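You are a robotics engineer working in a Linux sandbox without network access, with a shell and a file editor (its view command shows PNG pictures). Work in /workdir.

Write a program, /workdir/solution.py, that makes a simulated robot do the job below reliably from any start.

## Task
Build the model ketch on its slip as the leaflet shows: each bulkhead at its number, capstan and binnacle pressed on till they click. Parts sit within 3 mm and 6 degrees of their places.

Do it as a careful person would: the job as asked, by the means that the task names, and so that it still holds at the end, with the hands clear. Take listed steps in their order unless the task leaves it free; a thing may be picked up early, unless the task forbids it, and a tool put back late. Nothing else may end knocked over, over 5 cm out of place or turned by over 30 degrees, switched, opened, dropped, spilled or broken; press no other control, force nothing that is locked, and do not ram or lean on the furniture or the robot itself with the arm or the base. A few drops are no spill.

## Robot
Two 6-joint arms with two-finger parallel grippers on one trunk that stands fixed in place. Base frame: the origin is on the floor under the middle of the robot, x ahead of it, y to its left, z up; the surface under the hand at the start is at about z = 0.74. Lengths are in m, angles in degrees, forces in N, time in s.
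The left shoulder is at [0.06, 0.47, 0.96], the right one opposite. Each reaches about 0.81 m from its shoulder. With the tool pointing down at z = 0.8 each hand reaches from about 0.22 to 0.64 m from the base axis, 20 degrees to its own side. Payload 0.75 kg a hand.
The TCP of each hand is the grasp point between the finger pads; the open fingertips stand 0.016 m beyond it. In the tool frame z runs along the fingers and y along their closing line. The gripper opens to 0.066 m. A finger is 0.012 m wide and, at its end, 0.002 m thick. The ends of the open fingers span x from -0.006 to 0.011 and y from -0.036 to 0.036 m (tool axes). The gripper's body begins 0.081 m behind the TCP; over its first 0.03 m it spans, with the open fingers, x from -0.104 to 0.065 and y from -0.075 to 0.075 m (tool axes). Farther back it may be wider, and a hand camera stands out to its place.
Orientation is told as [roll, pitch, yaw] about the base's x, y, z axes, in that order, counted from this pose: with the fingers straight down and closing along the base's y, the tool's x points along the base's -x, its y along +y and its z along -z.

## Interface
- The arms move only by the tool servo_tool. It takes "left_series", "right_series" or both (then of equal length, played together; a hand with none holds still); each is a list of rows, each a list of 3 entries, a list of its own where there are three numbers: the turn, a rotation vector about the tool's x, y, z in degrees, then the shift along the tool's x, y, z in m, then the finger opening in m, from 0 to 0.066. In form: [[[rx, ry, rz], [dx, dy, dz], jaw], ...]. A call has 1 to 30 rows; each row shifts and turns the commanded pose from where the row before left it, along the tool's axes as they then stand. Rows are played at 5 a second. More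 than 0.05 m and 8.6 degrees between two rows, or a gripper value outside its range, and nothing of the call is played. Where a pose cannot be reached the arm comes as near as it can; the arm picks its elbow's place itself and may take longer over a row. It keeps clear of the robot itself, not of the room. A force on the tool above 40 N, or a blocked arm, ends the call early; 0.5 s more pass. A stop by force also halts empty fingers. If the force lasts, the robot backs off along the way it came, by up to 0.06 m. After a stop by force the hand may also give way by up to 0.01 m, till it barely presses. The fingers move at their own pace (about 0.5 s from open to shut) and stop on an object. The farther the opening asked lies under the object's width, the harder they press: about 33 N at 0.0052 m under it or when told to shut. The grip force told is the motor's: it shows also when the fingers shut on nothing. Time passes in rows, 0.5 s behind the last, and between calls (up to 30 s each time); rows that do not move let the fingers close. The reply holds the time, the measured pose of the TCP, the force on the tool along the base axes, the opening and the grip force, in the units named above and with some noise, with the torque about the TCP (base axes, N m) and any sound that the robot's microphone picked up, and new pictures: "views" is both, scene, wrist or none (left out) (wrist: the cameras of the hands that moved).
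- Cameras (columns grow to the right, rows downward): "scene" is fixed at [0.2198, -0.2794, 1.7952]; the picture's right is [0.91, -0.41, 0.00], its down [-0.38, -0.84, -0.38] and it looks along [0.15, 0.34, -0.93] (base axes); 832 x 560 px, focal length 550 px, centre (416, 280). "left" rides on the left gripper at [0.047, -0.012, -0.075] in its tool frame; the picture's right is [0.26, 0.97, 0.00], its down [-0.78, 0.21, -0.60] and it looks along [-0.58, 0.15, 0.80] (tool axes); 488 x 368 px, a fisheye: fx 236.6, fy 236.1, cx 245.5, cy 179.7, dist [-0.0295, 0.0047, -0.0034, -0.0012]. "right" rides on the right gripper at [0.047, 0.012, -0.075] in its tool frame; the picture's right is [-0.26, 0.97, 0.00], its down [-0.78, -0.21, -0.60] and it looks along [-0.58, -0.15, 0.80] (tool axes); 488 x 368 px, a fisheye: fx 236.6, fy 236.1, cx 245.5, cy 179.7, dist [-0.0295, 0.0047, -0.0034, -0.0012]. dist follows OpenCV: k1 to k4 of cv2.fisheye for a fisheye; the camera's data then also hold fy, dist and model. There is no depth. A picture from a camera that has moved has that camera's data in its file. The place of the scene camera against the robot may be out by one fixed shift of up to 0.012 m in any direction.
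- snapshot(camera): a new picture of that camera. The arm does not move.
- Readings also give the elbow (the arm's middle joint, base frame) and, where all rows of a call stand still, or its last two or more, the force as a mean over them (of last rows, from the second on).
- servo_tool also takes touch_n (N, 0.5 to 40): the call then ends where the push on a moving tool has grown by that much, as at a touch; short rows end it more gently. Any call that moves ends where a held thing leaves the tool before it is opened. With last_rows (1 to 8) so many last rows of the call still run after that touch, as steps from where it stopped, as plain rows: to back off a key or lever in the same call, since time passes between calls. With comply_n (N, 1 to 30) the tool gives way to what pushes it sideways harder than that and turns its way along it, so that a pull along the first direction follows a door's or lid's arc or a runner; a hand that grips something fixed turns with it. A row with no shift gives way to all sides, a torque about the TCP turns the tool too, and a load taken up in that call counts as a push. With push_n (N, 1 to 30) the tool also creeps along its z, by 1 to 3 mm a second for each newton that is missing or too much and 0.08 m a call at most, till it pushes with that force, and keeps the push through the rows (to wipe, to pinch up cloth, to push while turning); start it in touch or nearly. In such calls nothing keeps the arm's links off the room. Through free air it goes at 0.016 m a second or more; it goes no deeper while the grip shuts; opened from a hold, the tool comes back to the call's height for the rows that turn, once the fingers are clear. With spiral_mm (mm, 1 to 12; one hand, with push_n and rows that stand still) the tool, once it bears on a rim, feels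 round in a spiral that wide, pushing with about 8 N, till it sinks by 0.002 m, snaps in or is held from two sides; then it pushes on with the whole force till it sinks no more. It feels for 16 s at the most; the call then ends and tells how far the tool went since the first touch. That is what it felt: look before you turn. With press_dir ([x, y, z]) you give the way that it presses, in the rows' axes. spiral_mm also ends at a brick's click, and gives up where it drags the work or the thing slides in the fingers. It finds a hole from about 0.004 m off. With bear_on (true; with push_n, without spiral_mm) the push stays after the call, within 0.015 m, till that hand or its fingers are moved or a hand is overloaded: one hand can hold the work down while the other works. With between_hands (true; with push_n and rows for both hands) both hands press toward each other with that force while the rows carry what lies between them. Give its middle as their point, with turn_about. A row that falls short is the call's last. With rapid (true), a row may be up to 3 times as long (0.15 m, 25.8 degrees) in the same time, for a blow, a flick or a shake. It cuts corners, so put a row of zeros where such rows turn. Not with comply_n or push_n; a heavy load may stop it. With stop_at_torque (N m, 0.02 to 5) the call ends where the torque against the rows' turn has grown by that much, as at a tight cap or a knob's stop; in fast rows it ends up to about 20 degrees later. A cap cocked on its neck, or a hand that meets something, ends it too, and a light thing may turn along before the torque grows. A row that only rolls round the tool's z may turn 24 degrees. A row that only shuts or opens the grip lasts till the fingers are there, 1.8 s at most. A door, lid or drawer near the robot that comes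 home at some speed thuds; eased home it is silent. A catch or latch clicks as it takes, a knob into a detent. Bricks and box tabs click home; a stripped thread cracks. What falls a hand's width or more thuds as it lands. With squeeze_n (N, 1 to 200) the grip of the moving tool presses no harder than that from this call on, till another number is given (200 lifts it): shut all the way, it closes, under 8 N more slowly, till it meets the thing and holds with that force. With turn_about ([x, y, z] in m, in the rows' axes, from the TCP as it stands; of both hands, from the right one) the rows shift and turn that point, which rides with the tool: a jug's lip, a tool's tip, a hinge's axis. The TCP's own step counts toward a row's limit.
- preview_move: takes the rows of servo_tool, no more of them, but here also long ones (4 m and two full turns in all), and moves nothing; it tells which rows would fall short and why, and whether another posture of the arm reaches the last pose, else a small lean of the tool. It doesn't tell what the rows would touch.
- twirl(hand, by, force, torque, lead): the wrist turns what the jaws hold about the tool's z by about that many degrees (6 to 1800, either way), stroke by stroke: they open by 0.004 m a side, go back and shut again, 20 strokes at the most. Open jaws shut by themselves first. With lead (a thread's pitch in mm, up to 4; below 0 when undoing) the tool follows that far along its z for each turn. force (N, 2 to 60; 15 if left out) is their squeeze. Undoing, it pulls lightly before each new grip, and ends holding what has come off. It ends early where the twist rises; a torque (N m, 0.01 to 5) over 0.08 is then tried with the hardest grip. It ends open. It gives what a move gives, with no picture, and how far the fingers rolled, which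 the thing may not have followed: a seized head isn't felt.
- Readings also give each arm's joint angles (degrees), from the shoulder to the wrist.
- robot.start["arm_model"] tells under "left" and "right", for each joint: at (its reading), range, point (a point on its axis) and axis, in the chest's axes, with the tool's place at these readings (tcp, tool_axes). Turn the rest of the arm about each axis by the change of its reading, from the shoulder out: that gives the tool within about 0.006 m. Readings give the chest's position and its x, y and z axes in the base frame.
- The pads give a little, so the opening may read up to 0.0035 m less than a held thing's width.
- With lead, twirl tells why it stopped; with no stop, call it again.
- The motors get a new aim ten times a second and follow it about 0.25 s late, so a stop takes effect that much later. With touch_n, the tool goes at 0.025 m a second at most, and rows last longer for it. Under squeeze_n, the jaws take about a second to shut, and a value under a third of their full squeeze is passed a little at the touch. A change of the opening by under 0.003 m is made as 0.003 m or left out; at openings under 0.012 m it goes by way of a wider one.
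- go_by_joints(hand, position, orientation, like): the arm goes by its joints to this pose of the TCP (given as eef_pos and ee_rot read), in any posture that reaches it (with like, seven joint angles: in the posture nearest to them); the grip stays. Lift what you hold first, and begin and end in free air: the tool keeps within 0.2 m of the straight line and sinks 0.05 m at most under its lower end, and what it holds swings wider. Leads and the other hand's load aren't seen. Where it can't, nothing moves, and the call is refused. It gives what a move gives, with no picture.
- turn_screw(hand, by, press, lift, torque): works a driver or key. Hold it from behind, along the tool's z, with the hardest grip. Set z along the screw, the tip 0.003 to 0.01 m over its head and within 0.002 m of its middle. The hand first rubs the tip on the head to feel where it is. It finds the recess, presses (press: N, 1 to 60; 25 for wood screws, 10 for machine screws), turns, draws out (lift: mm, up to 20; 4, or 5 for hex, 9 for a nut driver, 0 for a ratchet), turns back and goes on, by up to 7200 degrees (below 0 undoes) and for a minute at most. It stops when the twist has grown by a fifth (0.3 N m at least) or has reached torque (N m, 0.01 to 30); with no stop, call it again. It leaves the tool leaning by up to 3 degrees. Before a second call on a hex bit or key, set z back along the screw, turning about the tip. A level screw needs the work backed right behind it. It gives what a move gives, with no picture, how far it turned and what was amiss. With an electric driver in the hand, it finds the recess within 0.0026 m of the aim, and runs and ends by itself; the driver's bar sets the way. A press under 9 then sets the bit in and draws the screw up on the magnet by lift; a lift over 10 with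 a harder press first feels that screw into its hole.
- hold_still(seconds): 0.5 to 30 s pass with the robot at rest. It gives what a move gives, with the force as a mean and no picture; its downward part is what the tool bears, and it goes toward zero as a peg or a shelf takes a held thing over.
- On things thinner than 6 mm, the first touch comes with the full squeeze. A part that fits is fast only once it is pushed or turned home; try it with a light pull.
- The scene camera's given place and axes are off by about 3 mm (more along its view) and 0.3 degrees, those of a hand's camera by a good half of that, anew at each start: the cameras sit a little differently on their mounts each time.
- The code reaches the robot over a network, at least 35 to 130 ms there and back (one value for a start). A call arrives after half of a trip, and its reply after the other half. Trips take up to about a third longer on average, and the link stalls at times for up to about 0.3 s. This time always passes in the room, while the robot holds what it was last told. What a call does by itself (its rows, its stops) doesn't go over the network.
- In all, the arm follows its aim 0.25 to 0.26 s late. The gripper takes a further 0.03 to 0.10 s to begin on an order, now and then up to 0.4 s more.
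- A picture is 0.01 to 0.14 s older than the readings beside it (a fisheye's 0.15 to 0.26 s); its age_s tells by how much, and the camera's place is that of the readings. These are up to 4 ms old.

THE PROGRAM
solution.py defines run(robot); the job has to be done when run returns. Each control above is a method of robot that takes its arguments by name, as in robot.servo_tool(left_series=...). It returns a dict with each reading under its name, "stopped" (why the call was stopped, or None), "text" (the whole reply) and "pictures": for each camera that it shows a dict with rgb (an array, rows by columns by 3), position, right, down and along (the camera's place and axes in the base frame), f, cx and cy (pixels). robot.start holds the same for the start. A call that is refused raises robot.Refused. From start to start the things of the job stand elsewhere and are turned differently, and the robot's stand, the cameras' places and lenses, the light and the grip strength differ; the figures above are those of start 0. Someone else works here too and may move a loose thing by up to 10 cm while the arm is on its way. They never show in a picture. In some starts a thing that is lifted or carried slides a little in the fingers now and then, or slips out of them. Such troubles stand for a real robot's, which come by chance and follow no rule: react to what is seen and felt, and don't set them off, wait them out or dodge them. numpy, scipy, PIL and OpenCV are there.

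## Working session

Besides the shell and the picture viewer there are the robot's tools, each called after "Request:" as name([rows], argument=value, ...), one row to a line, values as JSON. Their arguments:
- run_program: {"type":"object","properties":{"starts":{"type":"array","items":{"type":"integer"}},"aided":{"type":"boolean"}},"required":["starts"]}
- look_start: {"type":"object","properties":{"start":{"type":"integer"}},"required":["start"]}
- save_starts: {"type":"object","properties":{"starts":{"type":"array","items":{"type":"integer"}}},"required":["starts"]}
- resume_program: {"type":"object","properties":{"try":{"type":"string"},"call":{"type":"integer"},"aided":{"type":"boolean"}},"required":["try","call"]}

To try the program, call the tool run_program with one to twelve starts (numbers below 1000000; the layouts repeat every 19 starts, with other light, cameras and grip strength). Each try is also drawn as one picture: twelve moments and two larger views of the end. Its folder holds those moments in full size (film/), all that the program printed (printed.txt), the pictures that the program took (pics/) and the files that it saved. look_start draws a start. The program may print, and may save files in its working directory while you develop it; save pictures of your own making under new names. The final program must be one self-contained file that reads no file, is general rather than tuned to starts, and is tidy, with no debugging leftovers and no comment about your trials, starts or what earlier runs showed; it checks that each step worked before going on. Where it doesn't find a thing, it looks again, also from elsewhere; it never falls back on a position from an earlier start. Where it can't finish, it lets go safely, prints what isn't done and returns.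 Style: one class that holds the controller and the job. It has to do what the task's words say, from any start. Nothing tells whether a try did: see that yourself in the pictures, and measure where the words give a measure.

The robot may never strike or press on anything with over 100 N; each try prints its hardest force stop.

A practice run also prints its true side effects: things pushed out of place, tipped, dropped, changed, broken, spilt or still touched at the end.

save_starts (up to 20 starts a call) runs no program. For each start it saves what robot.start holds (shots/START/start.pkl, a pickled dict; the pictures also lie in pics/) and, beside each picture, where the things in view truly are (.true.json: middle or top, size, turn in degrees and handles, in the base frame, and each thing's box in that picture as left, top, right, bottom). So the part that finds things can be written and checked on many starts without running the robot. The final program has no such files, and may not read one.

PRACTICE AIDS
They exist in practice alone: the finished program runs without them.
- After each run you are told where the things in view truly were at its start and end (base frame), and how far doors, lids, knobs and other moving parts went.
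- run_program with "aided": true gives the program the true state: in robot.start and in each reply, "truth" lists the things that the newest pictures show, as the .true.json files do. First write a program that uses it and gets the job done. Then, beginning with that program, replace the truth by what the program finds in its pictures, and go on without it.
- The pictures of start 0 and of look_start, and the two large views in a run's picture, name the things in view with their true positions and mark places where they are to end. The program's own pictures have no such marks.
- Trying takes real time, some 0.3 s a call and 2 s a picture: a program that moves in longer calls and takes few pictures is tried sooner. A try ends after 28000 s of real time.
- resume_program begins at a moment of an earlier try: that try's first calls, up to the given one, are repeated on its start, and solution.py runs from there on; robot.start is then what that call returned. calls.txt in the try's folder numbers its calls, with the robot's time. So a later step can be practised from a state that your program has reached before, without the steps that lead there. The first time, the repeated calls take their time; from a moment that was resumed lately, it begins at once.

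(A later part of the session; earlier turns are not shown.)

```bash
cd /workdir && cat src/seek.py
```

```text
# ---------------------------------------------------------------- finding things by their colours
# A colour is given against the bench's wood, in logarithms, by its ranges of red less green, blue less green and brightness.

PALETTE = {'bench': ((-0.05, 0.05), (-0.07, 0.07), (-0.7, 0.3)),
           'wood': ((0.0, 0.14), (-0.28, -0.06), (-1.0, 0.2)), 'mat': ((-0.5, -0.3), (0.0, 0.13), (-1.0, -0.2)),
           'brown': ((0.16, 0.26), (-0.15, -0.02), (-0.7, 0.0)), 'mahogany': ((0.18, 0.4), (-0.28, 0.1), (-1.7, -0.55)),
           'iron': ((-0.18, 0.0), (0.1, 0.3), (-1.8, -0.55)), 'brass': ((-0.25, 0.3), (-1.2, -0.42), (-1.5, 0.3)),
           'spar': ((0.12, 0.27), (-0.38, -0.19), (-0.9, 0.1)), 'white': ((-0.14, -0.05), (0.14, 0.25), (-0.25, 0.7)),
           'red': ((0.5, 0.95), (0.0, 0.2), (-1.1, 0.0)), 'orange': ((0.27, 0.42), (-0.62, -0.33), (-1.2, 0.0)),
           'yellow': ((-0.04, 0.1), (-1.15, -0.5), (-1.2, 0.1)), 'green': ((-0.85, -0.45), (-0.4, -0.18), (-1.1, -0.2)),
           'blue': ((-0.85, -0.4), (0.42, 0.65), (-1.0, 0.1)), 'purple': ((0.05, 0.25), (0.5, 0.9), (-1.0, 0.0))}


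def alike(first, second):
    """Whether two colours of the palette overlap."""
    return all(a[0] < b[1] and b[0] < a[1] for a, b in zip(PALETTE[first], PALETTE[second]))


def grid_points(*axes):
    return np.stack(np.meshgrid(*axes, indexing='ij'), -1).reshape(-1, len(axes))


def balance(view):
    """Express a picture's colours against the wood in it, and note where it shows nothing but the hands."""
    pixels = project(view, grid_points(np.arange(0.25, 0.65, 0.01), np.arange(-0.6, 0.6, 0.01), [TABLE]))
    shades = np.log(sample(view.smooth, pixels[in_picture(view, pixels)]) + 10)
    red, green, blue = shades.T
    wood = shades[(0 < red - green) & (red - green < 0.3) & (0.08 < green - blue) & (green - blue < 0.6) & (green > 4)]
    tones = np.log(view.smooth + 10) - (np.median(wood, 0) if len(wood) > 20 else np.log([170, 148, 115]))
    view.tones = np.dstack([tones[..., 0] - tones[..., 1], tones[..., 2] - tones[..., 1], tones.mean(2)]).astype(np.float32)
    height, width = view.rgb.shape[:2]
    pixels = grid_points(np.arange(1.5, height, 4), np.arange(1.5, width, 4))[:, ::-1]
    far = view.pose[:3, 3] + pixel_rays(view, pixels) * (0.2 if view.fisheye else 1.1)
    free = (in_picture(view, pixels, 2) & in_sight(view, far)).reshape(height // 4, width // 4)
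    view.free = cv2.resize(free.astype(np.float32), (width, height))


def colour_map(view, colour):
    """How much each pixel looks like a colour of the palette."""
    if colour not in view.maps:
        if not hasattr(view, 'tones'):
            balance(view)
        miss = (view.tones - np.clip(view.tones, *np.float32(PALETTE[colour]).T)) / np.float32((0.05, 0.05, 0.15))
        view.maps[colour] = np.exp(-np.sum(miss ** 2, 2) / 2) * view.free + 0.25 * (1 - view.free)
    return view.maps[colour]


def spots(views, key, points, taken, count):
    """Those of the points where the pictures best show a spot of the key's colour and size; taken are coats of
    other things, as arrays of corners."""
    score = 0
    for view in views:
        shown = colour_map(view, key.colour) * view.free
        for corners in taken:
            outline = cv2.convexHull(np.clip(project(view, corners), -1e4, 1e4).astype(np.int32))
            cv2.polylines(cv2.fillConvexPoly(shown, outline, 0), [outline], True, 0, 5)
        width = 0.3 * key.size * view.focal[0] / np.linalg.norm(points.mean(0) - view.pose[:3, 3])
        shown = cv2.GaussianBlur(shown, (0, 0), width) - key.outlined * (key.size < 0.1) * cv2.GaussianBlur(shown, (0, 0), 2.5 * width)
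        pixels = project(view, points)
        score = score + np.sqrt(np.maximum(sample(shown, pixels), 0) * in_picture(view, pixels))
    found = []
    while len(found) < count and score.max() > 0.1:
        found.append(points[score.argmax()])
        score = score * (np.linalg.norm(points - found[-1], axis=1) > min(0.6 * key.size, 0.03))
    return found


def coat_scores(views, coats, poses):
    """How well the pictures' colours agree with a thing at each of the poses; at most 1."""
    if len(poses) > 1000:
        return np.concatenate([coat_scores(views, coats, some) for some in np.array_split(poses, len(poses) // 1000 + 1)])
    axes, origins = poses[:, :3, :3], poses[:, None, :3, 3]
    angles = np.arange(12) * np.pi / 6
    total = weights = 1e-6
    for view, coat in ((view, coat) for view in views for coat in coats):
        def shown(points):
            return sample(colour_map(view, coat.colour), project(view, points @ axes.transpose(0, 2, 1) + origins))

        sight = unit((view.pose[:3, 3] - origins) @ axes - coat.centre)
        slant = np.maximum(np.sum(coat.normals * sight, 2), 0)
        facing = np.minimum(3 * slant, 1)
        score = np.sum(facing * shown(coat.points), 1) / (facing.sum(1) + 1e-6)
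        if coat.outlined:
            first = unit(np.cross(sight, (0.5, 0.6, 0.7)))
            ways = np.cos(angles)[:, None] * first + np.sin(angles)[:, None] * np.cross(sight, first)
            margin = 1.5 * MM + 0.04 * coat.size + 0.8 * np.linalg.norm(origins - view.pose[:3, 3], axis=2, keepdims=True) / view.focal[0]
            ring = coat.corners[np.argmax(ways @ coat.corners.T, 2)] + margin * ways
            score = score - shown(np.concatenate([ring, (ring + np.roll(ring, 1, 1)) / 2], 1)).mean(1)
        weight = np.sqrt(slant.mean(1) * coat.area) * (2 if coat.key else 1)
        total, weights = total + weight * score, weights + weight
    return total / weights


def scatter(thing, poses, spread, random):
    """The poses, each shifted and turned about the thing's middle by a random step of the spread."""
    steps, out = random.normal(size=(len(poses), spread.shape[1])) @ spread.T, poses.copy()
    out[:, :3, :3] = Rotation.from_rotvec(steps[:, 3:]).as_matrix() @ poses[:, :3, :3]
    out[:, :3, 3] += steps[:, :3] + (poses - out)[:, :3, :3] @ thing.solid.centre
    return out


def climb(views, thing, poses, spread, keep):
    """Take the poses whose colours agree best and improve them by random steps; gives them best first, with their scores."""
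    random = np.random.default_rng(0)
    poses = poses[np.argsort(-coat_scores(views, thing.coats, poses))[:keep]]
    for scale in (1, 1, 0.6, 0.6, 0.35, 0.2):
        trials = scatter(thing, np.repeat(poses, 24, 0), scale * spread, random)
        trials[::24] = poses
        scores = coat_scores(views, thing.coats, trials).reshape(-1, 24)
        poses, scores = trials[scores.argmax(1) + 24 * np.arange(len(scores))], scores.max(1)
    return poses[np.argsort(-scores)], np.sort(scores)[::-1]


def distinct(thing, poses, shift, angle):
    """The indices of the poses that are not like an earlier one."""
    kept = []
    for k, T in enumerate(poses):
        same = (np.trace((T @ thing.turns)[:, :3, :3] @ poses[j, :3, :3].T, axis1=1, axis2=2).max() > 1 + 2 * np.cos(angle)
                and np.linalg.norm(apply(T, thing.solid.centre) - apply(poses[j], thing.solid.centre)) < shift for j in kept)
        if not any(same):
            kept.append(k)
    return kept


def poses_at(point, key, tips, count):
    """Poses that put a key at the point, with the thing tipped in the given ways and turned in so many; a long key
    takes more turns."""
    count *= 1 + len(key.anchors) // 3
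    yaws = np.array([turn(Z * 2 * np.pi * k / count) for k in range(count)])
    poses = np.tile(np.eye(4), (len(key.anchors), len(tips), count, 1, 1))
    poses[..., :3, :3] = yaws @ np.array(tips)[:, None]
    poses[..., :3, 3] = point - np.einsum('a...ij,aj->a...i', poses[..., :3, :3], key.anchors)
    return poses.reshape(-1, 4, 4)


def play_of(shift, angle):
    """A spread of shifts along the base's axes and turns about them."""
    return swing(np.eye(4), np.zeros(3), shift, angle)


def recognise(views, thing, poses, spread, others):
    """Fit a thing's edges from each of the poses; gives the fit whose edges and colours agree best."""
    def ranked(starts, reaches, spacing):
        fits = []
        for T in starts:
            about = spread.copy()
            about[:3] += np.cross(spread[3:].T, -T[:3, :3] @ thing.solid.centre).T
            fits.append(fit_shape(views, thing.shape, T, about, others, reaches, spacing=spacing))
        for fit, score in zip(fits, coat_scores(views, thing.coats, np.array([fit.pose for fit in fits]))):
            fit.score = score
        return sorted(fits, key=lambda fit: -fit.merit - 0.3 * fit.score)

    poses = np.array([fit.pose for fit in ranked(poses, (8, 5), 4.0)])
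    poses = poses[distinct(thing, poses, 3 * MM, 10 * DEG)[:5]]
    if thing.twin is not None:
        poses = np.r_[poses, poses[:2] @ thing.twin]
    best = ranked(poses, (5, 3, 2, 2), 2.5)[0]
    if best.share > 0.75 or best.score < 0.25:
        return best
    poses = scatter(thing, np.array([best.pose] * 8), 0.6 * spread, np.random.default_rng(0))
    return ranked([best.pose, *poses], (6, 4, 3, 2, 2), 2.5)[0]


def any_attitude(views, thing, key, point, others):
    """Fit a thing whose key is at the point, however it is turned."""
    if len(thing.turns) > 2:
        tips = [turn(X * angle * DEG) for angle in range(0, 181, 30 if len(key.anchors) == 1 else 10)]
    else:
        downs = [down for down in grid_points(*[(-1, 0, 1)] * 3) if 0 < np.abs(down).sum() < 3]
        tips = [Rotation.align_vectors([-Z], [down])[0].as_matrix() for down in downs]
    poses, _ = climb(views, thing, poses_at(point, key, tips, 16), play_of(2 * MM, 0), 300)
    poses = poses[distinct(thing, poses, 1, 20 * DEG)[:48]]
    if thing.solid.radius > 0.036:
        poses, _ = climb(views, thing, poses, play_of(2 * MM, 8 * DEG), 24)
    return recognise(views, thing, poses, play_of(3 * MM, 15 * DEG), others)


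def any_slide(views, thing, tool, grip, others):
    """Fit a held thing that may have slid and swung between the fingers."""
    steps = grid_points(*[np.arange(-9, 10, 3) * MM] * 2, np.arange(-48, 49, 6) * DEG)
    poses = np.array([tool @ PADS @ pose((x, 0, z), turn(Y * angle)) @ inverse(PADS) @ grip for x, z, angle in steps])
    scores = coat_scores(views, thing.coats, poses) - np.sum((steps * (20, 20, 0.3)) ** 2, 1)
    poses = poses[np.argsort(-scores)[:200]]
    poses = poses[distinct(thing, poses, 4 * MM, 8 * DEG)[:24]]
    return recognise(views, thing, np.r_[poses, [tool @ grip]], play_of(2 * MM, 5 * DEG), others)


def astray(T, goal):
    """How far a base stands from a goal, with its turn counted as a length."""
    return np.linalg.norm(difference(T, goal) * (1, 1, 0, 0, 0, 0.12))


def skew_of(tool, width, shares):
    """A change of a grasp, in the tool's frame, by shares of what leaves each finger at its side of a thing so wide."""
    up = tool[2, :3]
    turns = unit(np.cross(Y, up)) * min(6 * MM / width, 35 * DEG), Y * 8 * DEG, up * min(13 * MM / width, 48 * DEG)
    return PADS @ pose(np.array([shares[0], 0, shares[1]]) * 3 * MM, turn(shares[2:] @ turns)) @ inverse(PADS)


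def aim_off(tries):
    """Where to aim beside the measured seat after so many tries that landed on its rim."""
    return (tries > 1) * 0.9 * MM * np.array([np.cos(2.4 * tries), np.sin(2.4 * tries), 0])
```

```bash
cd /workdir && cat src/world.py && cat src/arm.py
```

```text
SNAGS = 4


class KetchBuilder:
    """Builds the ketch: keeps an estimate of the arms, cameras and things, plans the moves and does the job."""

    def __init__(self, robot):
        self.robot = robot
        self.troubles = RuntimeError, LookupError, ValueError, robot.Refused
        self.cov = np.zeros((0, 0))
        self.nodes = []
        self.task = None
        self.arms = {name: self.add_arm(name) for name in ('left', 'right')}
        self.read(robot.start)
        self.scene = self.add_node(name='scene', arm=None, error=SCENE_CAMERA_ERROR)
        self.put(self.scene, None, make_view(robot.start['pictures']['scene']).told, 8 * MM, 0.3 * DEG)
        self.things = {name: self.add_node(name=name, known=False, lost=True, touched=False, clicked=False, pressed=0,
                                           sights=(), tries=0, picks=0, snags=0, stock=0, **kind)
                       for name, kind in make_kit().items()}
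        self.bench, self.slip, self.rack, self.board, *self.parts = self.things.values()
        self.deck = self.things['deck']

    # ------------------------------------------------------------ the estimate
    # Cameras and things hang on an arm, on one another or on the room. One Kalman filter holds the errors of them all
    # and of the arms' joint readings, so every picture of a known thing also calibrates the arm that took it.

    def add_node(self, size=6, **fields):
        slots = np.arange(size) + len(self.cov)
        self.cov = np.pad(self.cov, (0, size))
        self.nodes.append(Record(slots=slots, parent=None, local=np.eye(4), **fields))
        return self.nodes[-1]

    def add_arm(self, name):
        start = self.robot.start
        model, chest = start['arm_model'][name], np.array(start['chest position'])
        tool = read_pose(start[name + '_eef_pos'], start[name + '_ee_rot'])
        arm = self.add_node(12, name=name, shoulder=chest + model['point'][1], errors=np.zeros((2, 6)), q=None,
                            aim=tool, synced=False, jaw=WIDEST, held=None, calibrated=False)
        self.cov[arm.slots, arm.slots] = np.r_[JOINT_OFFSETS, JOINT_WOBBLE] ** 2
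        lens = make_view(start['pictures'][name])
        arm.camera = self.add_node(name=name, arm=arm, lens=lens, error=HAND_CAMERA_ERROR)
        self.put(arm.camera, arm, inverse(tool) @ lens.told, 1.5 * MM, 0.2 * DEG)
        return arm

    def read(self, reply):
        """Take in the readings of a reply."""
        for name, arm in self.arms.items():
            self.set_joints(arm, read_pose(reply[name + '_eef_pos'], reply[name + '_ee_rot']))
            arm.width = reply[name + '_width']
        if self.task and any(sound in reply['text'] for sound in ('snap', 'click')):
            self.task.clicked = True
        self.reply = reply

    def set_joints(self, arm, tool):
        """The part of a joint's error that depends on the posture is forgotten as the arm moves."""
        q = solve_joints(arm.shoulder, tool)
        kept = 1.0 if arm.q is None else np.exp(-np.linalg.norm(q - arm.q) / (60 * DEG))
        slots = arm.slots[6:]
        self.cov[slots] *= kept
        self.cov[:, slots] *= kept
        self.cov[slots, slots] += (1 - kept ** 2) * JOINT_WOBBLE ** 2
        arm.errors[1] *= kept
        arm.q = q

    @staticmethod
    def joints(arm):
        """The true joint angles."""
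        return arm.q + arm.errors.sum(0)

    def place(self, node):
        if node is None:
            return np.eye(4)
        if hasattr(node, 'shoulder'):
            return arm_frames(node.shoulder, self.joints(node)).tool
        return self.place(node.parent) @ node.local

    def put(self, node, parent, local, shift, angle, pivot=None):
        """Start a node's estimate afresh; shift and angle are its standard deviations in the parent's axes."""
        node.parent, node.local, node.known, node.lost = parent, local, True, False
        self.cov[node.slots] = self.cov[:, node.slots] = 0
        self.loosen(node, shift, angle, pivot)

    def hang(self, node, parent, shift, angle):
        """Hang a node on another parent, where it is."""
        self.put(node, parent, inverse(self.place(parent)) @ self.place(node), shift, angle)

    def loosen(self, node, shift, angle, pivot=None):
        """Allow that the node has shifted, and turned about a point of its parent; a round thing's spin never shows."""
        spread = swing(node.local, node.local[:3, 3] if pivot is None else pivot, shift, angle)
        if len(getattr(node, 'turns', ())) > 2:
            spread[3:] -= np.outer(node.local[:3, 2], node.local[:3, 2] @ spread[3:])
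        self.cov[np.ix_(node.slots, node.slots)] += spread @ spread.T

    def motions(self, node, point):
        """How each of the filter's errors shifts and turns a point that rides on the node."""
        out = np.zeros((6, len(self.cov)))
        while node is not None:
            if hasattr(node, 'shoulder'):
                frames = arm_frames(node.shoulder, self.joints(node))
                out[:, node.slots] = np.tile(np.c_[np.cross(frames.axes, point - frames.points), frames.axes].T, 2)
            else:
                axes = self.place(node.parent)[:3, :3]
                out[:3, node.slots[:3]] = out[3:, node.slots[3:]] = axes
                out[:3, node.slots[3:]] = np.cross(axes.T, point - self.place(node)[:3, 3]).T
            node = node.parent
        return out

    def correct(self, errors):
        for node in self.nodes:
            if hasattr(node, 'shoulder'):
                node.errors += errors[node.slots].reshape(2, 6)
            else:
                node.local = nudged(node.local, errors[node.slots])

    # ------------------------------------------------------------ looking

    def known(self, *but):
        return [thing for thing in self.things.values() if thing.known and not any(thing is other for other in but)]

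    def shapes(self, *but):
        return [(thing.shape, self.place(thing)) for thing in self.known(self.bench, *but)]

    def set_screens(self, view):
        """Bring the view's pose up to date and note what the hands hide in it."""
        view.pose = self.place(view.camera)
        view.screens = [screen for arm in self.arms.values() for screen in self.screens(arm, own=arm is view.camera.arm)]

    def screens(self, arm, q=None, own=False):
        frames = arm_frames(arm.shoulder, self.joints(arm) if q is None else q)
        return [(hand_screen(round(arm.width, 3), own), frames.tool)] + [(FOREARM, frames.forearm)] * (not own)

    def measure(self, view, thing, least=None):
        """Fit a thing to a picture and, if it fits, let the filter learn from it."""
        for final in (False, True):
            self.set_screens(view)
            prior = self.place(thing)
            motions = self.motions(thing, prior[:3, 3]) - self.motions(view.camera, prior[:3, 3])
            cov = motions @ self.cov @ motions.T + np.diag(view.camera.error ** 2)
            fit = match_shape(view, thing.shape, prior, np.linalg.cholesky(cov), self.shapes(thing))
            fit.good = fit.count >= 15 and fit.share >= (least or thing.least)
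            if not fit.good:
                return fit
            gain, step = self.cov @ motions.T @ np.linalg.inv(cov), difference(fit.pose, prior)
            self.correct(gain @ step)
            if final or np.linalg.norm(step[3:]) < 1.5 * DEG:
                self.cov -= gain @ (cov - fit.cov) @ gain.T
                self.cov = (self.cov + self.cov.T) / 2
                self.set_screens(view)
                return fit

    def snap(self, camera):
        view = make_view(self.robot.snapshot(camera=camera.name)['pictures'][camera.name])
        view.camera = camera
        return view

    def observe(self, view, *things):
        """Measure things and what they stand on; tells for each whether it was seen (None: out of sight)."""
        links = []
        for thing in things:
            line = []
            while thing is not None and not hasattr(thing, 'shoulder'):
                line, thing = [thing] + line, thing.parent
            links += [link for link in line if not any(link is other for other in links)]
        fits = {thing.name: self.measure(view, thing) for thing in links}
        return {name: True if fit.good else False if fit.count >= 30 else None for name, fit in fits.items()}


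# ---------------------------------------------------------------- arms
# Six joints, counted as on the right arm. Lengths of the hand's parts are in mm, h running back from the TCP.

JOINT_AXES = (Z, Y, Y, Z, Y, Z)
LINKS = np.array([(0, 0, 0), (0.05955, 0, 0.3), (0, 0, 0.3), (0, 0, 0), (0, 0, 0), (0, 0, 0.1997)])
JOINT_LOW, JOINT_HIGH = np.array([(-120, -50, 27, -150, 14, -168), (120, 68, 150, 150, 120, 168)]) * DEG
STIFFNESS = np.array([43, 265, 227, 10.4, 37, 10.4])
REST = np.array([0, -32, 120, 0, 85, 0]) * DEG
UPRIGHT = np.array([0, -14, 105, 0, 85, 0]) * DEG
WIDEST = 0.066
FINGERTIP = 17 * MM
PADS = pose(Z * 0.01)
IN_HAND = (1.3 * MM, 0.8 * MM, 1.3 * MM), (DEG, 2 * DEG, 1.5 * DEG), PADS[:3, 3]
FINGERS_DOWN = np.diag([-1.0, 1.0, -1.0])


def arm_frames(shoulder, q):
    """A point on each joint's axis, the axes, and the poses of the upper arm, the forearm and the tool."""
    place, axes, links = shoulder, np.eye(3), []
    for angle, axis, link in zip(q, JOINT_AXES, LINKS):
        axes = axes @ turn(axis * angle)
        links.append(pose(place, axes))
        place = place + axes @ link
    return Record(points=np.array([T[:3, 3] for T in links]), upper=links[1], forearm=links[3], tool=pose(place, axes),
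                  axes=np.array([T[:3, :3] @ axis for T, axis in zip(links, JOINT_AXES)]))


def solve_joints(shoulder, tools):
    """The joint angles for poses of the tool, elbow up; the arm is stretched toward a pose that is too far."""
    x, y, z = np.moveaxis(tools[..., :3, 3] - tools[..., :3, :3] @ LINKS[5] - shoulder, -1, 0)
    upper, fore, crook = np.linalg.norm(LINKS[1]), LINKS[2, 2], np.arctan2(LINKS[1, 0], LINKS[1, 2])
    span = np.clip(np.sqrt(x * x + y * y + z * z), 0.05, upper + fore - 1e-6)
    waist = np.arctan2(y, x)
    lean = np.arctan2(np.hypot(x, y), z) - crook - np.arccos((upper ** 2 + span ** 2 - fore ** 2) / (2 * upper * span))
    elbow = crook + np.arccos((span ** 2 - upper ** 2 - fore ** 2) / (2 * upper * fore))
    a, b, c = np.moveaxis(tools[..., :3, :3], (-2, -1), (0, 1))
    a, b = np.cos(waist) * a + np.sin(waist) * b, np.cos(waist) * b - np.sin(waist) * a
    a, c = np.cos(lean + elbow) * a - np.sin(lean + elbow) * c, np.cos(lean + elbow) * c + np.sin(lean + elbow) * a
    return np.stack([waist, lean, elbow, np.arctan2(b[2], a[2]), np.arccos(np.clip(c[2], -1, 1)),
                     np.arctan2(c[1], -c[0])], -1)


def joint_room(q):
    """How far the joints are from the ends of their working range."""
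    return np.minimum(q - JOINT_LOW, JOINT_HIGH - q).min(-1)


def sweep(shoulder, q0, q1):
    """Roughly how far the hand's parts travel between two postures."""
    step = np.abs(q1 - q0)
    tools = [arm_frames(shoulder, q).tool[:3, 3] for q in (q0, (q0 + q1) / 2, q1)]
    return np.linalg.norm(np.diff(tools, axis=0), axis=1).sum() + 0.15 * np.linalg.norm(step)


def joint_leads(q):
    """How far the motors' aim has to lie beyond the joints for them to move down and up their range."""
    heavy = np.sin(max(q[1], 0))
    return (np.array([-0.12, -1.7 - 1.7 * heavy, -0.7, -0.15, -0.15, -0.15]) * DEG,
            np.array([0.15, -0.05 - 0.4 * heavy, -0.05, 0.15, 0.15, 0.15]) * DEG)


def read_pose(place, angles):
    return pose(place, Rotation.from_euler('xyz', angles, degrees=True).as_matrix() @ FINGERS_DOWN)


def hand_blocks(opening):
    """Convex blocks that cover the fingers and the gripper's body, in the tool's frame."""
    def hull(*sections):
        return np.array([(x, y, -h) for h, xs, ys in sections for x in xs for y in ys], float)

    finger = [hull((-17.5, (-4, 7), (0, 2.5)), (0, (-10, 10), (0, 9.5)), (30, (-24, 15), (3, 25)), (46, (-29, 17), (5, 30))),
              hull((31, (10, 17), (4, 30)), (39, (10, 27), (4, 30)), (50, (10, 27), (4, 30)), (57, (10, 22), (4, 30))),
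              hull((46, (-29, 22), (5, 31)), (76, (-21, 21), (5, 31)))]
    fingers = [(points + Y * opening / 2 / MM) * (1, side, 1) for points in finger for side in (-1, 1)]
    body = [hull((near, xs, (-half, half)), (far, xs, (-half, half))) for near, far, xs, half in (
        (71, 100, (-37, 25), 75), (68, 100, (25, 66), 36), (100, 135, (-37, 25), 37), (83, 130, (-104, -35), 25),
        (135, 230, (-35, 35), 35))]
    return fingers + body


JOINT_OFFSETS = np.array([1.2, 1.0, 1.0, 3.0, 2.0, 3.0]) * DEG
JOINT_WOBBLE = np.array([0.06, 0.08, 0.1, 0.2, 0.2, 0.2]) * DEG
HAND_CAMERA_ERROR = np.repeat([0.12 * MM, 0.08 * DEG], 3)
SCENE_CAMERA_ERROR = np.repeat([2.5 * MM, 0.4 * DEG], 3)


@lru_cache(maxsize=64)
def hand_screen(opening, own):
    """What a hand hides from its own camera, or from another."""
    blocks = hand_blocks(opening)[:7] if own else hand_blocks(opening)
    margin = 1.5 if own else 3.0
    corners = margin * np.array([(x, y, z) for x in (-1, 1) for y in (-1, 1) for z in (-1, 1)])
    return join(*[screen((points[:, None] + corners).reshape(-1, 3)) for points in blocks])


def hand_solids():
    blocks = [block(points) for points in hand_blocks(0)]
    return solid(blocks[0:6:2]), solid(blocks[1:6:2]), solid(blocks[6:], 8 * MM), solid(FOREARM.blocks, 12 * MM)


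FOREARM = box(-36, 36, -36, 36, -330, 30)
HAND = hand_solids()
UPPER_ARM = solid(box(-22, 85, -50, 50, 170, 325).blocks, 20 * MM)
STAND = solid(join(box(-230, 185, -610, 610, 700, 850), *[box(-60, 165, y - 105, y + 105, 850, 890) for y in (-470, 470)]).blocks, 12 * MM)
UNSEEN = solid(join(box(150, 1000, -800, 800, 700, 950), box(-300, 1000, 635, 700, 700, 1500)).blocks, 0.05)


def hand_bodies(tool, opening):
    """The fingers and the gripper's body as (solid, pose)."""
    side = tool[:3, 1] * opening / 2
    return [(HAND[0], shifted(tool, -side)), (HAND[1], shifted(tool, side)), (HAND[2], tool)]
```

```bash
cd /workdir && cat src/move.py; cat dev/m11.py; cat dev/use.sh; cat dev/tools.py
```

```text
    # ------------------------------------------------------------ moving
    # The joints have friction, so each trails the motors' aim by a lead that depends on the way it last moved.

    def other(self, arm):
        return self.arms['left' if arm.name == 'right' else 'right']

    def play(self, arm, aims, rest=1, stride=0.045, **options):
        """Lead the motors' aim through these poses, then let the arm come to rest."""
        rows, jaw = [], float(np.clip(arm.jaw, 0, WIDEST))
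        for aim in aims:
            step = difference(aim, arm.aim)
            count = int(max(np.linalg.norm(step[:3]) / stride, np.linalg.norm(step[3:]) / (8 * DEG))) + 1
            for _ in range(count):
                shift, angle = (step / count).reshape(2, 3) @ arm.aim[:3, :3]
                rows.append([(angle / DEG).tolist(), shift.tolist(), jaw])
                arm.aim = nudged(arm.aim, step / count)
        rows += [[[0, 0, 0], [0, 0, 0], jaw]] * rest
        for first in range(0, len(rows), 30):
            self.read(self.robot.servo_tool(**{arm.name + '_series': rows[first:first + 30]}, **options))
            if self.reply['stopped'] or 'out of reach' in self.reply['text']:
                for halted in self.arms.values() if self.reply['stopped'] else [arm]:
                    halted.aim, halted.synced = arm_frames(halted.shoulder, halted.q).tool, False
                raise RuntimeError(f"the {arm.name} arm stopped short: {self.reply['stopped'] or 'out of reach'}")

    def sync(self, arm):
        """Rows are steps from the motors' aim, which a stop resets and a move by joints makes known."""
        if not arm.synced:
            aim = arm_frames(arm.shoulder, arm.q + joint_leads(arm.q)[0] / 2).tool
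            angles = Rotation.from_matrix(aim[:3, :3] @ FINGERS_DOWN).as_euler('xyz', degrees=True)
            with suppress(self.robot.Refused):
                self.read(self.robot.go_by_joints(hand=arm.name, position=aim[:3, 3].tolist(), orientation=angles.tolist(),
                                                  like=list(self.reply[arm.name + '_joint angles'])))
                arm.aim, arm.synced = aim, True

    def follow(self, arm, path, **options):
        """Move through true joint angles, with the leads that the joints need."""
        here, lead, aims = self.joints(arm), solve_joints(arm.shoulder, arm.aim) - arm.q, []
        for q in path:
            lead, here = np.clip(lead + 8 * (q - here), *joint_leads(q)), q
            aims.append(arm_frames(arm.shoulder, q - arm.errors.sum(0) + lead).tool)
        self.play(arm, aims, **options)

    def glide(self, arm, *goals, pace=0.012, **options):
        """Move the tool along straight lines, by pace in each row."""
        here, path = self.place(arm), []
        for goal in goals:
            step = difference(goal, here)
            count = int((np.linalg.norm(step[:3]) + 0.15 * np.linalg.norm(step[3:])) / pace) + 1
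            path += [nudged(here, step * k / count) for k in range(1, count + 1)] + [goal]
            here = goal
        self.follow(arm, solve_joints(arm.shoulder, np.array(path)), **options)

    def set_jaw(self, arm, opening, **options):
        if opening != arm.jaw:
            arm.jaw = opening
            self.play(arm, [], rest=2, **options)

    def bodies(self, arm, q=None, opening=None):
        """The hand, the arm and what the hand holds, as (solid, pose)."""
        frames = arm_frames(arm.shoulder, self.joints(arm) if q is None else q)
        held = [(arm.held.solid, frames.tool @ arm.held.local)] if arm.held else []
        links = [(HAND[3], frames.forearm), (UPPER_ARM, frames.upper)]
        return hand_bodies(frames.tool, arm.width if opening is None else opening) + links + held

    def obstacles(self, *but):
        """The room and the things that no hand holds."""
        held = [arm.held for arm in self.arms.values()]
        fixed = [STAND] + [UNSEEN] * (not self.board.known)
        return [(thing.solid, self.place(thing)) for thing in self.known(*but, *held)] + [(body, np.eye(4)) for body in fixed]

    def raised(self, arm, q, shift):
        """The posture with the tool shifted, and drawn in as far as it takes to stay within reach."""
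        tool = shifted(arm_frames(arm.shoulder, q).tool, shift)
        inward = -np.array([np.cos(q[0]), np.sin(q[0]), 0])
        postures = solve_joints(arm.shoulder, np.array([shifted(tool, inward * k * 0.02) for k in range(8)]))
        return np.clip(postures[np.argmax(joint_room(postures) > 0)], JOINT_LOW, JOINT_HIGH)

    def find_route(self, arm, end, margin=0.022, slack=0.0):
        """Postures to pass on the way to the end, with straight moves of the joints between them. Where the start or the
        end is tighter than the margin, the gap has to grow with the distance from it, beyond a slack."""
        start, obstacles = self.joints(arm), self.obstacles() + self.bodies(self.other(arm))
        opening = arm.width if arm.held else min(arm.width, arm.jaw)
        tight = [(q, clearance(self.bodies(arm, q, opening), obstacles, margin)) for q in (start, end)]
        tight = [(q, gap) for q, gap in tight if gap < margin]

        def free(q):
            need = min([margin] + [gap - 2 * MM + 0.2 * max(sweep(arm.shoulder, q, near) - slack, 0) for near, gap in tight])
            return clearance(self.bodies(arm, q, opening), obstacles, margin, need) >= need

        def ways_out(q):
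            back = -arm_frames(arm.shoulder, q).tool[:3, 2]
            shifts = [Z * 0.04, Z * 0.09, Z * 0.16, Z * 0.24, back * 0.07, back * 0.14, back * 0.1 + Z * 0.1]
            shifts += [(x, y, 0.14) for x, y in circle(0, 0, 0.05, 6)] * bool(slack)
            return [self.raised(arm, q, shift) for shift in shifts] + [np.r_[q[0], folded[1:5], q[5]] for folded in (REST, UPRIGHT)]

        @lru_cache(maxsize=None)
        def length(a, b):
            return sweep(arm.shoulder, stops[a], stops[b])

        @lru_cache(maxsize=None)
        def passable(a, b):
            shares = np.linspace(1, 0, int(length(a, b) / 0.02) + 2, endpoint=False)
            return all(free(stops[a] + share * (stops[b] - stops[a])) for k in (0, 2, 1, 3) for share in shares[k::4])

        stops = [start, *ways_out(start), *ways_out(end), end]
        last, half = len(stops) - 1, len(stops) // 2
        routes = [sorted({0, a, b, last}) for a in range(half) for b in range(half, last + 1)]
        for route in sorted(routes, key=lambda route: sum(map(length, route, route[1:])) + 0.03 * len(route)):
            if all(map(passable, route, route[1:])):
                return [stops[k] for k in route[1:]]
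        return None

    def travel(self, arm, goal, jaw=None):
        """Bring the arm to a posture, or its tool to a pose, keeping clear of everything. If a new opening is given, the
        fingers have the narrower one on the way."""
        self.sync(arm)
        end, other = goal if goal.ndim == 1 else solve_joints(arm.shoulder, goal), self.other(arm)
        jaw = arm.jaw if jaw is None else jaw
        arm.jaw = min(arm.jaw, jaw)
        route = clearance(self.bodies(arm, end), self.bodies(other), 0.03) >= 0.03 and self.find_route(arm, end)
        if not route and not self.resting(other) and goal is not REST:
            self.rest(other)
            route = self.find_route(arm, end)
        route = route or self.find_route(arm, end, 0.02, 0.07) or self.find_route(arm, end, 0.01, 0.2)
        if not route:
            raise RuntimeError(f'no free way for the {arm.name} arm')
        here, path = self.joints(arm), []
        for q in route:
            count = int(max(sweep(arm.shoulder, here, q) / 0.045, np.linalg.norm(q - here) / (7 * DEG))) + 2
            path += list(np.linspace(here, q, count + 1)[1:]) + [q]
            here = q
        self.follow(arm, path)
        self.set_jaw(arm, jaw)

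    def resting(self, arm):
        return np.abs(self.joints(arm) - REST).max() < 8 * DEG

    def rest(self, arm):
        if not self.resting(arm):
            self.travel(arm, REST)

    # ------------------------------------------------------------ fine moves
    # They come in from above and from one side, so that no joint has to turn back through its friction.

    def tool_for(self, arm, node, goal):
        """The pose of the tool that brings the node, which is the arm or rides on it, to the goal."""
        return goal if node is arm else goal @ inverse(node.local)

    def drifts(self, arm):
        """The outward direction, and how far the wrist goes that way for its descent when only the shoulder, or only
        the elbow, bends."""
        q = self.joints(arm)
        points, outward = arm_frames(arm.shoulder, q).points, np.array([np.cos(q[0]), np.sin(q[0]), 0])
        return outward, *[(points[4] - point)[2] / ((points[4] - point) @ outward) for point in points[1:3]]

    def close_in(self, arm, node, goal, height, angle=0.6 * DEG):
        """Bring the node to the given height over the goal."""
        tool = self.tool_for(arm, node, goal)
        outward, shoulder, elbow = self.drifts(arm)
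        slope = -outward * (max((shoulder + elbow) / 2, -0.3) if shoulder > 0.03 else 0.3) - 0.3 * np.cross(Z, outward)
        self.glide(arm, shifted(tool, Z * (height + 0.034) + slope * 0.027), shifted(tool, Z * (height + 0.02) + slope * 0.014))
        for _ in range(3):
            error = difference(tool, self.place(arm))[3:]
            if np.linalg.norm(error) < angle:
                break
            self.play(arm, [nudged(arm.aim, np.r_[0, 0, 0, error])])
        while self.height(node, goal) > height + 0.4 * MM:
            left = self.height(node, goal) - height
            step = min(left, 3.5 * MM if left > 7 * MM else 2.5 * MM)
            self.step_down(arm, node, shifted(goal, slope * max(left - step - 4 * MM, 0)), step)
            if self.lag(arm) > 7 * MM:
                raise RuntimeError(f'the {arm.name} hand met something on its way down')

    def height(self, node, goal):
        return self.place(node)[2, 3] - goal[2, 3]

    @staticmethod
    def lag(arm):
        """How far the arm is held back from going down; it pushes with about 1 N for each mm."""
        free = arm_frames(arm.shoulder, arm.q + np.r_[0, joint_leads(arm.q)[1][1], -0.4 * DEG, 0, 0, 0]).tool
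        return free[2, 3] - arm.aim[2, 3]

    def step_down(self, arm, node, goal, step, gain=0.8):
        """One step down that also steers the node over the goal."""
        miss = gain * (goal[:3, 3] - self.place(node)[:3, 3]) * (1, 1, 0)
        outward, _, elbow = self.drifts(arm)
        miss += outward * max(min(elbow, 0) * step - miss @ outward, 0)
        self.play(arm, [shifted(arm.aim, miss - Z * step)], rest=0, stride=5 * MM)

    def lower(self, arm, node, goal, height, push, step=3 * MM, gain=0.6):
        """Go down to a height over the goal, unless the arm is held back by push; tells whether it got there."""
        while self.height(node, goal) > height + 0.4 * MM:
            if self.lag(arm) > push:
                return False
            self.step_down(arm, node, goal, min(step, self.height(node, goal) - height + 0.4 * MM), gain)
        return True

    def reach_in(self, arm, goal, steps):
        """Go the last bit along the fingers, in short steps that each correct the one before."""
        self.glide(arm, goal @ pose(-Z * (steps + 2) * 7 * MM), goal @ pose(-Z * steps * 7 * MM), pace=0.008)
        for left in reversed(range(steps)):
            miss = difference(goal @ pose(-Z * left * 7 * MM), self.place(arm))[:3]
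            if np.linalg.norm(miss) > 0.018:
                raise RuntimeError(f'the {arm.name} fingers met something')
            self.play(arm, [shifted(arm.aim, 0.8 * miss)], stride=5 * MM)

    def press(self, arm, tool, force):
        """Add to the push straight down. Each joint is led by as much as it will give, and the tool is kept over its pose."""
        frames = arm_frames(arm.shoulder, self.joints(arm))
        motions = np.c_[np.cross(frames.axes, frames.tool[:3, 3] - frames.points), frames.axes]
        miss = difference(tool, frames.tool) * (1, 1, 0, 1, 1, 1)
        self.play(arm, [nudged(arm.aim, 0.5 * miss - force * (motions[:, 2] / STIFFNESS) @ motions)], rest=0, stride=8 * MM)

    def ease(self, arm):
        """Stop pushing down."""
        if self.lag(arm) > 3 * MM:
            self.play(arm, [shifted(arm.aim, Z * (self.lag(arm) - 2 * MM))], rest=0, stride=8 * MM)

    # ------------------------------------------------------------ choosing where to look from

    def viewpoint(self, arm, point, things, sights=(), ranges=(0.13, 0.18, 0.25), avoid=(), along=np.zeros(3)):
        """A posture from which the arm's camera sees much of the things at the point; if it can, it looks along the
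        given line and far from the earlier sights. None if there is no such posture."""
        lens, mount, other = arm.camera.lens, arm.camera.local, self.other(arm)
        azimuth, rise, reach = (v.ravel() for v in np.meshgrid(np.arange(0, 360, 20) * DEG, np.radians([18, 33, 50, 70]), ranges))
        sight = -np.c_[np.cos(azimuth) * np.cos(rise), np.sin(azimuth) * np.cos(rise), np.sin(rise)]
        ahead = unit(Z * 0.17 - mount[:3, 3])
        own = np.array([unit(np.cross(Y, ahead)), np.cross(ahead, unit(np.cross(Y, ahead))), ahead])
        level = unit(np.cross(Z, sight))
        roll = np.arange(8)[:, None, None] * np.pi / 4
        first = np.cos(roll) * level + np.sin(roll) * np.cross(sight, level)
        tools = np.tile(np.eye(4), (8, len(sight), 1, 1))
        tools[..., :3, :3] = np.stack([first, np.cross(sight, first), np.broadcast_to(sight, first.shape)], -1) @ own
        tools[..., :3, 3] = point - sight * reach[:, None] - tools[..., :3, :3] @ mount[:3, 3]
        q = solve_joints(arm.shoulder, tools)
        cost = 0.15 * np.linalg.norm(q - self.joints(arm), axis=-1) + sum(2.5 * (sight @ s) ** 2 for s in sights)
        cost -= 2 * np.minimum(np.abs(sight @ along), 0.75) + np.minimum(np.sin(rise), 0.7)
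        fresh = (sight @ np.reshape(sights, (-1, 3)).T < 0.88).all(1)
        cost = np.where((joint_room(q - arm.errors.sum(0)) > 4 * DEG) & fresh, cost, np.inf)
        obstacles = self.obstacles() + self.bodies(other) + list(avoid)
        options = []
        for k in np.argsort(cost.min(0) + np.log(reach)):
            rolls = (r for r in np.argsort(cost[:, k]) if np.isfinite(cost[r, k]))
            r = next((r for r in rolls if clearance(self.bodies(arm, q[r, k], WIDEST), obstacles, 0.03, 0.03) >= 0.03), None)
            if r is not None:
                lens.pose = tools[r, k] @ mount
                lens.screens = [(hand_screen(WIDEST, True), tools[r, k]), *self.screens(other)]
                worth = 0.0 if things else -np.log(reach[k])
                for thing in things:
                    place = self.place(thing)
                    edges = edge_points(lens, thing.shape, place, self.shapes(thing), 6)
                    near = np.exp(-(np.linalg.norm(apply(place, edges.points) - point, axis=1) / 0.08) ** 2)
                    worth += np.log(near.sum() + 1)
                options.append((cost[r, k] - worth, r, k))
                if len(options) == 20:
                    break
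        return q[min(options)[1:]] if options else None

    def sight(self, camera, point):
        return unit(point - self.place(camera)[:3, 3])

    def middle(self, thing):
        return apply(self.place(thing), thing.solid.centre)
def run(robot):
    d=Dev(robot)
    try:
        ok=d.persist(d.bench, lambda _: all(arm.calibrated for arm in d.arms.values()), lambda _: d.survey(), 14)
        d.overview()
        E={t.name:(d.middle(t)-d.robot.T[t.name]['centre'])/MM for t in [d.slip,d.rack,d.board]+d.parts if t.name in d.robot.T}
        d.note('ERRORS',' '.join('%s=%.0f'%(n.replace('bulkhead ','b'),np.linalg.norm(e)) for n,e in E.items()))
        d.note('LOST',[t.name for t in d.things.values() if t.lost],'unseen',[t.name for t in d.parts if t.name not in E])
        M=d.rack.stock; k,j=linear_sum_assignment(M,maximize=True); B=d.board.stock
        d.note('STOCK',''.join(map(str,np.argsort(j)+1)),'min %.2f margin %.2f masts %.2f %.2f'%(M[k,j].min(),np.min([M[a,b]-np.delete(M[:,b],a).max() for a,b in zip(k,j)]),B[0,0]+B[1,1]-B[0,1]-B[1,0],min(B[0,0],B[1,1])))
    except Exception: d.note(traceback.format_exc())
    d.save(); print('\n'*3000)
cd /workdir; sh dev/mk.sh; cat dev/lib.py dev/harness.py dev/$1.py > solution.py; python3 -m pyflakes solution.py 2>/dev/null | head; python3 -c "import ast;ast.parse(open('solution.py').read())"
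import sys,pickle,json,time
sys.path[:0]=['/workdir/src','/workdir/dev']
from lib import *
from mont import mont

np.set_printoptions(precision=3,suppress=True,linewidth=170)
def rectify(view,T,u,v,level,axes=(X,Y,Z),res=5,grid=10):
    """T: object pose in camera frame; u,v ranges in mm; v runs upward"""
    uu,vv=np.meshgrid(np.arange(u[0],u[1],1/res),np.arange(v[1],v[0],-1/res))
    P=(uu[...,None]*axes[0]+vv[...,None]*axes[1]+level*axes[2])*MM
    px=project(view,apply(T,P)).astype(np.float32)
    im=cv2.remap(view.rgb[:,:,::-1],px,None,cv2.INTER_CUBIC)
    return im
def gridify(im,u,v,res,grid=10):
    im=np.ascontiguousarray(im.astype(np.uint8));o=im.copy()
    for a in range(int(np.ceil(u[0]/grid))*grid,int(u[1]),grid):
        x=int(round((a-u[0])*res));cv2.line(o,(x,0),(x,im.shape[0]),(255,255,0),1)
    for a in range(int(np.ceil(v[0]/grid))*grid,int(v[1]),grid):
        y=int(round((v[1]-a)*res));cv2.line(o,(0,y),(im.shape[1],y),(255,255,0),1)
    im=cv2.addWeighted(im,.7,o,.3,0)
    for a in range(int(np.ceil(u[0]/grid))*grid,int(u[1]),grid):
        cv2.putText(im,str(a),(int((a-u[0])*res)+1,12),0,.38,(255,0,255),1,cv2.LINE_AA)
    for a in range(int(np.ceil(v[0]/grid))*grid,int(v[1]),grid):
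        cv2.putText(im,str(a),(1,int((v[1]-a)*res)-1),0,.38,(255,0,255),1,cv2.LINE_AA)
    return im
def overlay(view,items,scale=2,crop=None,spacing=3.0):
    im=cv2.resize(view.rgb[:,:,::-1],None,fx=scale,fy=scale,interpolation=cv2.INTER_CUBIC)
    for k,(sh,T) in enumerate(items):
        e=edge_points(view,sh,T,[o for j,o in enumerate(items) if j!=k],spacing=spacing,apart=0)
        for p in e.pixels:
            cv2.circle(im,tuple(((p+.5)*scale*16-8).astype(int)),16,[(0,255,0),(255,0,255),(255,255,0),(0,0,255)][k%4],-1,cv2.LINE_AA,4)
    if crop is not None:
        x0,y0,x1,y1=[int(c*scale) for c in crop]; im=im[max(y0,0):y1,max(x0,0):x1]
    return im
def bundle(make,par,obs,free,iters=4,reach=2,verbose=True,spacing=3.0,fixpose=False):
    """obs: list of Record(view,pose[,others]); make(par)->shape; per-view free pose; shared shape parameters"""
    for it in range(iters):
        sh=make(par);alt=[make({**par,k:par[k]+0.02}) for k in free]
        H=np.eye(len(free))/3.0**2;g=np.zeros(len(free));back=[];res=[]
        for o in obs:
            v=o.view;T=o.pose
            e=edge_points(v,sh,T,getattr(o,'others',()),spacing,apart=min(3.0,1.1*spacing))
            if len(e.points)<8: back.append(None);continue
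            off,w=find_edges(v,e.pixels,e.normal,reach);w=w/(1+(off/(0.25*reach))**2)**2
            seen=apply(T,e.points);Jp=edge_rows(v,T,e.points,e.normal);G=Jp[:,:3]
            pt=lambda s:s.a[e.edge]+e.share[:,None]*(s.b-s.a)[e.edge]
            Js=np.stack([np.sum(((pt(a)-e.points)@T[:3,:3].T)*G,1)/0.02 for a in alt],1) if free else np.zeros((len(w),0))
            A=Jp.T@(Jp*w[:,None])+np.diag([1e4]*3+[1e2]*3)*(1e9 if fixpose else 1);B=Jp.T@(Js*w[:,None]);b=Jp.T@(w*off)
            if hasattr(o,'prior'): W=np.diag(.5**2/o.sigma**2);A=A+W;b=b+W@difference(o.prior,T)
            Ai=np.linalg.inv(A);H+=Js.T@(Js*w[:,None])-B.T@Ai@B;g+=Js.T@(w*off)-B.T@Ai@b;back.append((Ai,B,b));res.append(off[w>0.1])
        d=np.linalg.solve(H,g)
        for k,x in zip(free,d): par[k]+=x
        for o,bk in zip(obs,back):
            if bk: o.pose=nudged(o.pose,bk[0]@(bk[2]-bk[1]@d))
    res=np.concatenate(res)
    if verbose: print('rms %.3f n %d'%(res.std(),len(res)),' '.join('%s=%.2f(%.2f)'%(k,par[k],s*.3) for k,s in zip(free,np.sqrt(np.diag(np.linalg.inv(H))))))
    return par
# finger mask from the per-pixel maximum over many pictures
def still_mask(S):
    m=np.percentile(np.array([s['pic']['rgb'].max(2) for s in S]),85,axis=0)<105
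    return m
from kin import rpy,fk,ik,qread
def finger_screen(w):
    ps=[]
    for s in(-1,1):
        for pts in ([(x,y,h) for h,xs,ys in((-21,(-4,8),(-1,3)),(0,(-12,11),(0,11)),(30,(-26,17),(2,27)),(48,(-31,19),(3,31))) for x in xs for y in ys],
                    [(x,y,h) for h,xs in((29,(10,18)),(38,(10,28)),(50,(10,28)),(58,(10,23))) for x in xs for y in(3,31)],
                    [(x,y,h) for x in(-28,23) for y in(4,32) for h in(46,80)]):
            ps.append(screen([(x,s*(y+w/2/MM),-h) for x,y,h in pts]))
    ps.append(screen([(x,y,-h) for x in(-38,25) for y in(-76,76) for h in(69,100)]))
    return join(*ps)
def hand_view(s):
    v=make_view(s['pic']);h=s['cam'];r=s['rep']
    v.tool=inverse(v.pose)@pose(r[h+'_eef_pos'],rpy(*r[h+'_ee_rot']));v.w=r[h+'_width']
    v.screens=[(finger_screen(v.w),v.tool)]
    return v
def show_mask(v):
    px=np.stack(np.meshgrid(np.arange(488),np.arange(368)),-1).reshape(-1,2)
    sh,T=v.screens[0];B=inverse(T)
    m=hidden(sh,B[:3,3],apply(B,pixel_rays(v,px)*.5)).reshape(368,488)
    im=v.rgb[:,:,::-1].copy();im[m&(cv2.erode(m.astype(np.uint8),np.ones((3,3)))==0)]=(0,255,0);return im
CAL={('005_start7','left'):([1.94,-0.824,0.262,-4.808,0.376,2.711],[0.92,0.256,1.525,0.176,0.021,0.124])}
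def calibrated(run,s):
    v=hand_view(s);h=s['cam'];d=pickle.load(open(f'/workdir/runs/{run}/log.pkl','rb'))[0][1];am=d['arm_model'][h]
    M=inverse(pose(np.array(am['tcp'])+[0,0,.96],np.array(am['tool_axes'])))@make_view(d['pictures'][h]).told
    t=v.told@inverse(M);v.q=ik(h,t[:3,3],t[:3,:3]);v.M=M
    if (run,h) in CAL:
        o,m=map(np.array,CAL[run,h]);v.pose=pose(*fk(h,v.q+o*DEG))@nudged(M,np.r_[m[:3]*MM,m[3:]*DEG])
    return v
class Replay:
    def __init__(s,run): s.start=pickle.load(open(f'/workdir/runs/{run}/log.pkl','rb'))[0][1]
def replay_view(K,s):
    K.read(s['rep']);cam=K.scene if s['cam']=='scene' else K.arms[s['cam']].camera
    v=K.take_view(cam,s['pic']);K.set_screens(v);return v
KIT=None
def load(run,start='*'):
    import glob
    global KIT
    KIT=KIT or make_kit()
    out=[]
    for s in pickle.load(open(glob.glob(f'/workdir/runs/{run:03d}_start{start}')[0]+'/shots.pkl','rb')):
        v=Record(**s); v.smooth=cv2.GaussianBlur(v.rgb.astype(np.float32),(0,0),.6)
        v.maps={}
        if run<=15 and hasattr(v,'poses'): v.poses={k:v.pose@T for k,T in v.poses.items()}; v.hands={k:(w,v.pose@T,h) for k,(w,T,h) in v.hands.items()}
        v.screens=[(hand_screen(round(w,3),n==v.cam),T) for n,(w,T,_) in getattr(v,'hands',{}).items()]; out.append(v)
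    return out
def show(v,names,size=200,scale=3,dots=True,centre=None):
    items=[(KIT[n]['shape'],v.poses[n]) for n in names if n in v.poses]
    n=centre or names[0]; c=project(v,apply(v.poses[n],KIT[n]['solid'].centre)); h,w=v.rgb.shape[:2]
    x0=int(np.clip(c[0]-size/2,0,w-size)); y0=int(np.clip(c[1]-size/2,0,h-size))
    im=overlay(v,items if dots else [],scale,(x0,y0,x0+size,y0+size)).copy(); cv2.putText(im,f'{v.n} {v.cam}',(4,14),0,.5,(0,255,255),1,cv2.LINE_AA); return im
def grid(ims,cols,path):
    h=max(i.shape[0] for i in ims); w=max(i.shape[1] for i in ims); rows=-(-len(ims)//cols); o=np.zeros((rows*h,cols*w,3),np.uint8)
    for k,i in enumerate(ims): o[k//cols*h:k//cols*h+i.shape[0],k%cols*w:k%cols*w+i.shape[1]]=i
    cv2.imwrite(path,o)
def restore(path):
    K=KetchBuilder.__new__(KetchBuilder); n,st=pickle.load(open(path,'rb')); vars(K).update(st)
    for nm,k in make_kit().items():
        vars(K.things[nm]).update(k)
        for f in('pressed','snags','picks'): vars(K.things[nm]).setdefault(f,0)
    for b in(K.slip,K.rack): vars(b).setdefault('home',K.place(b))
    return K
```

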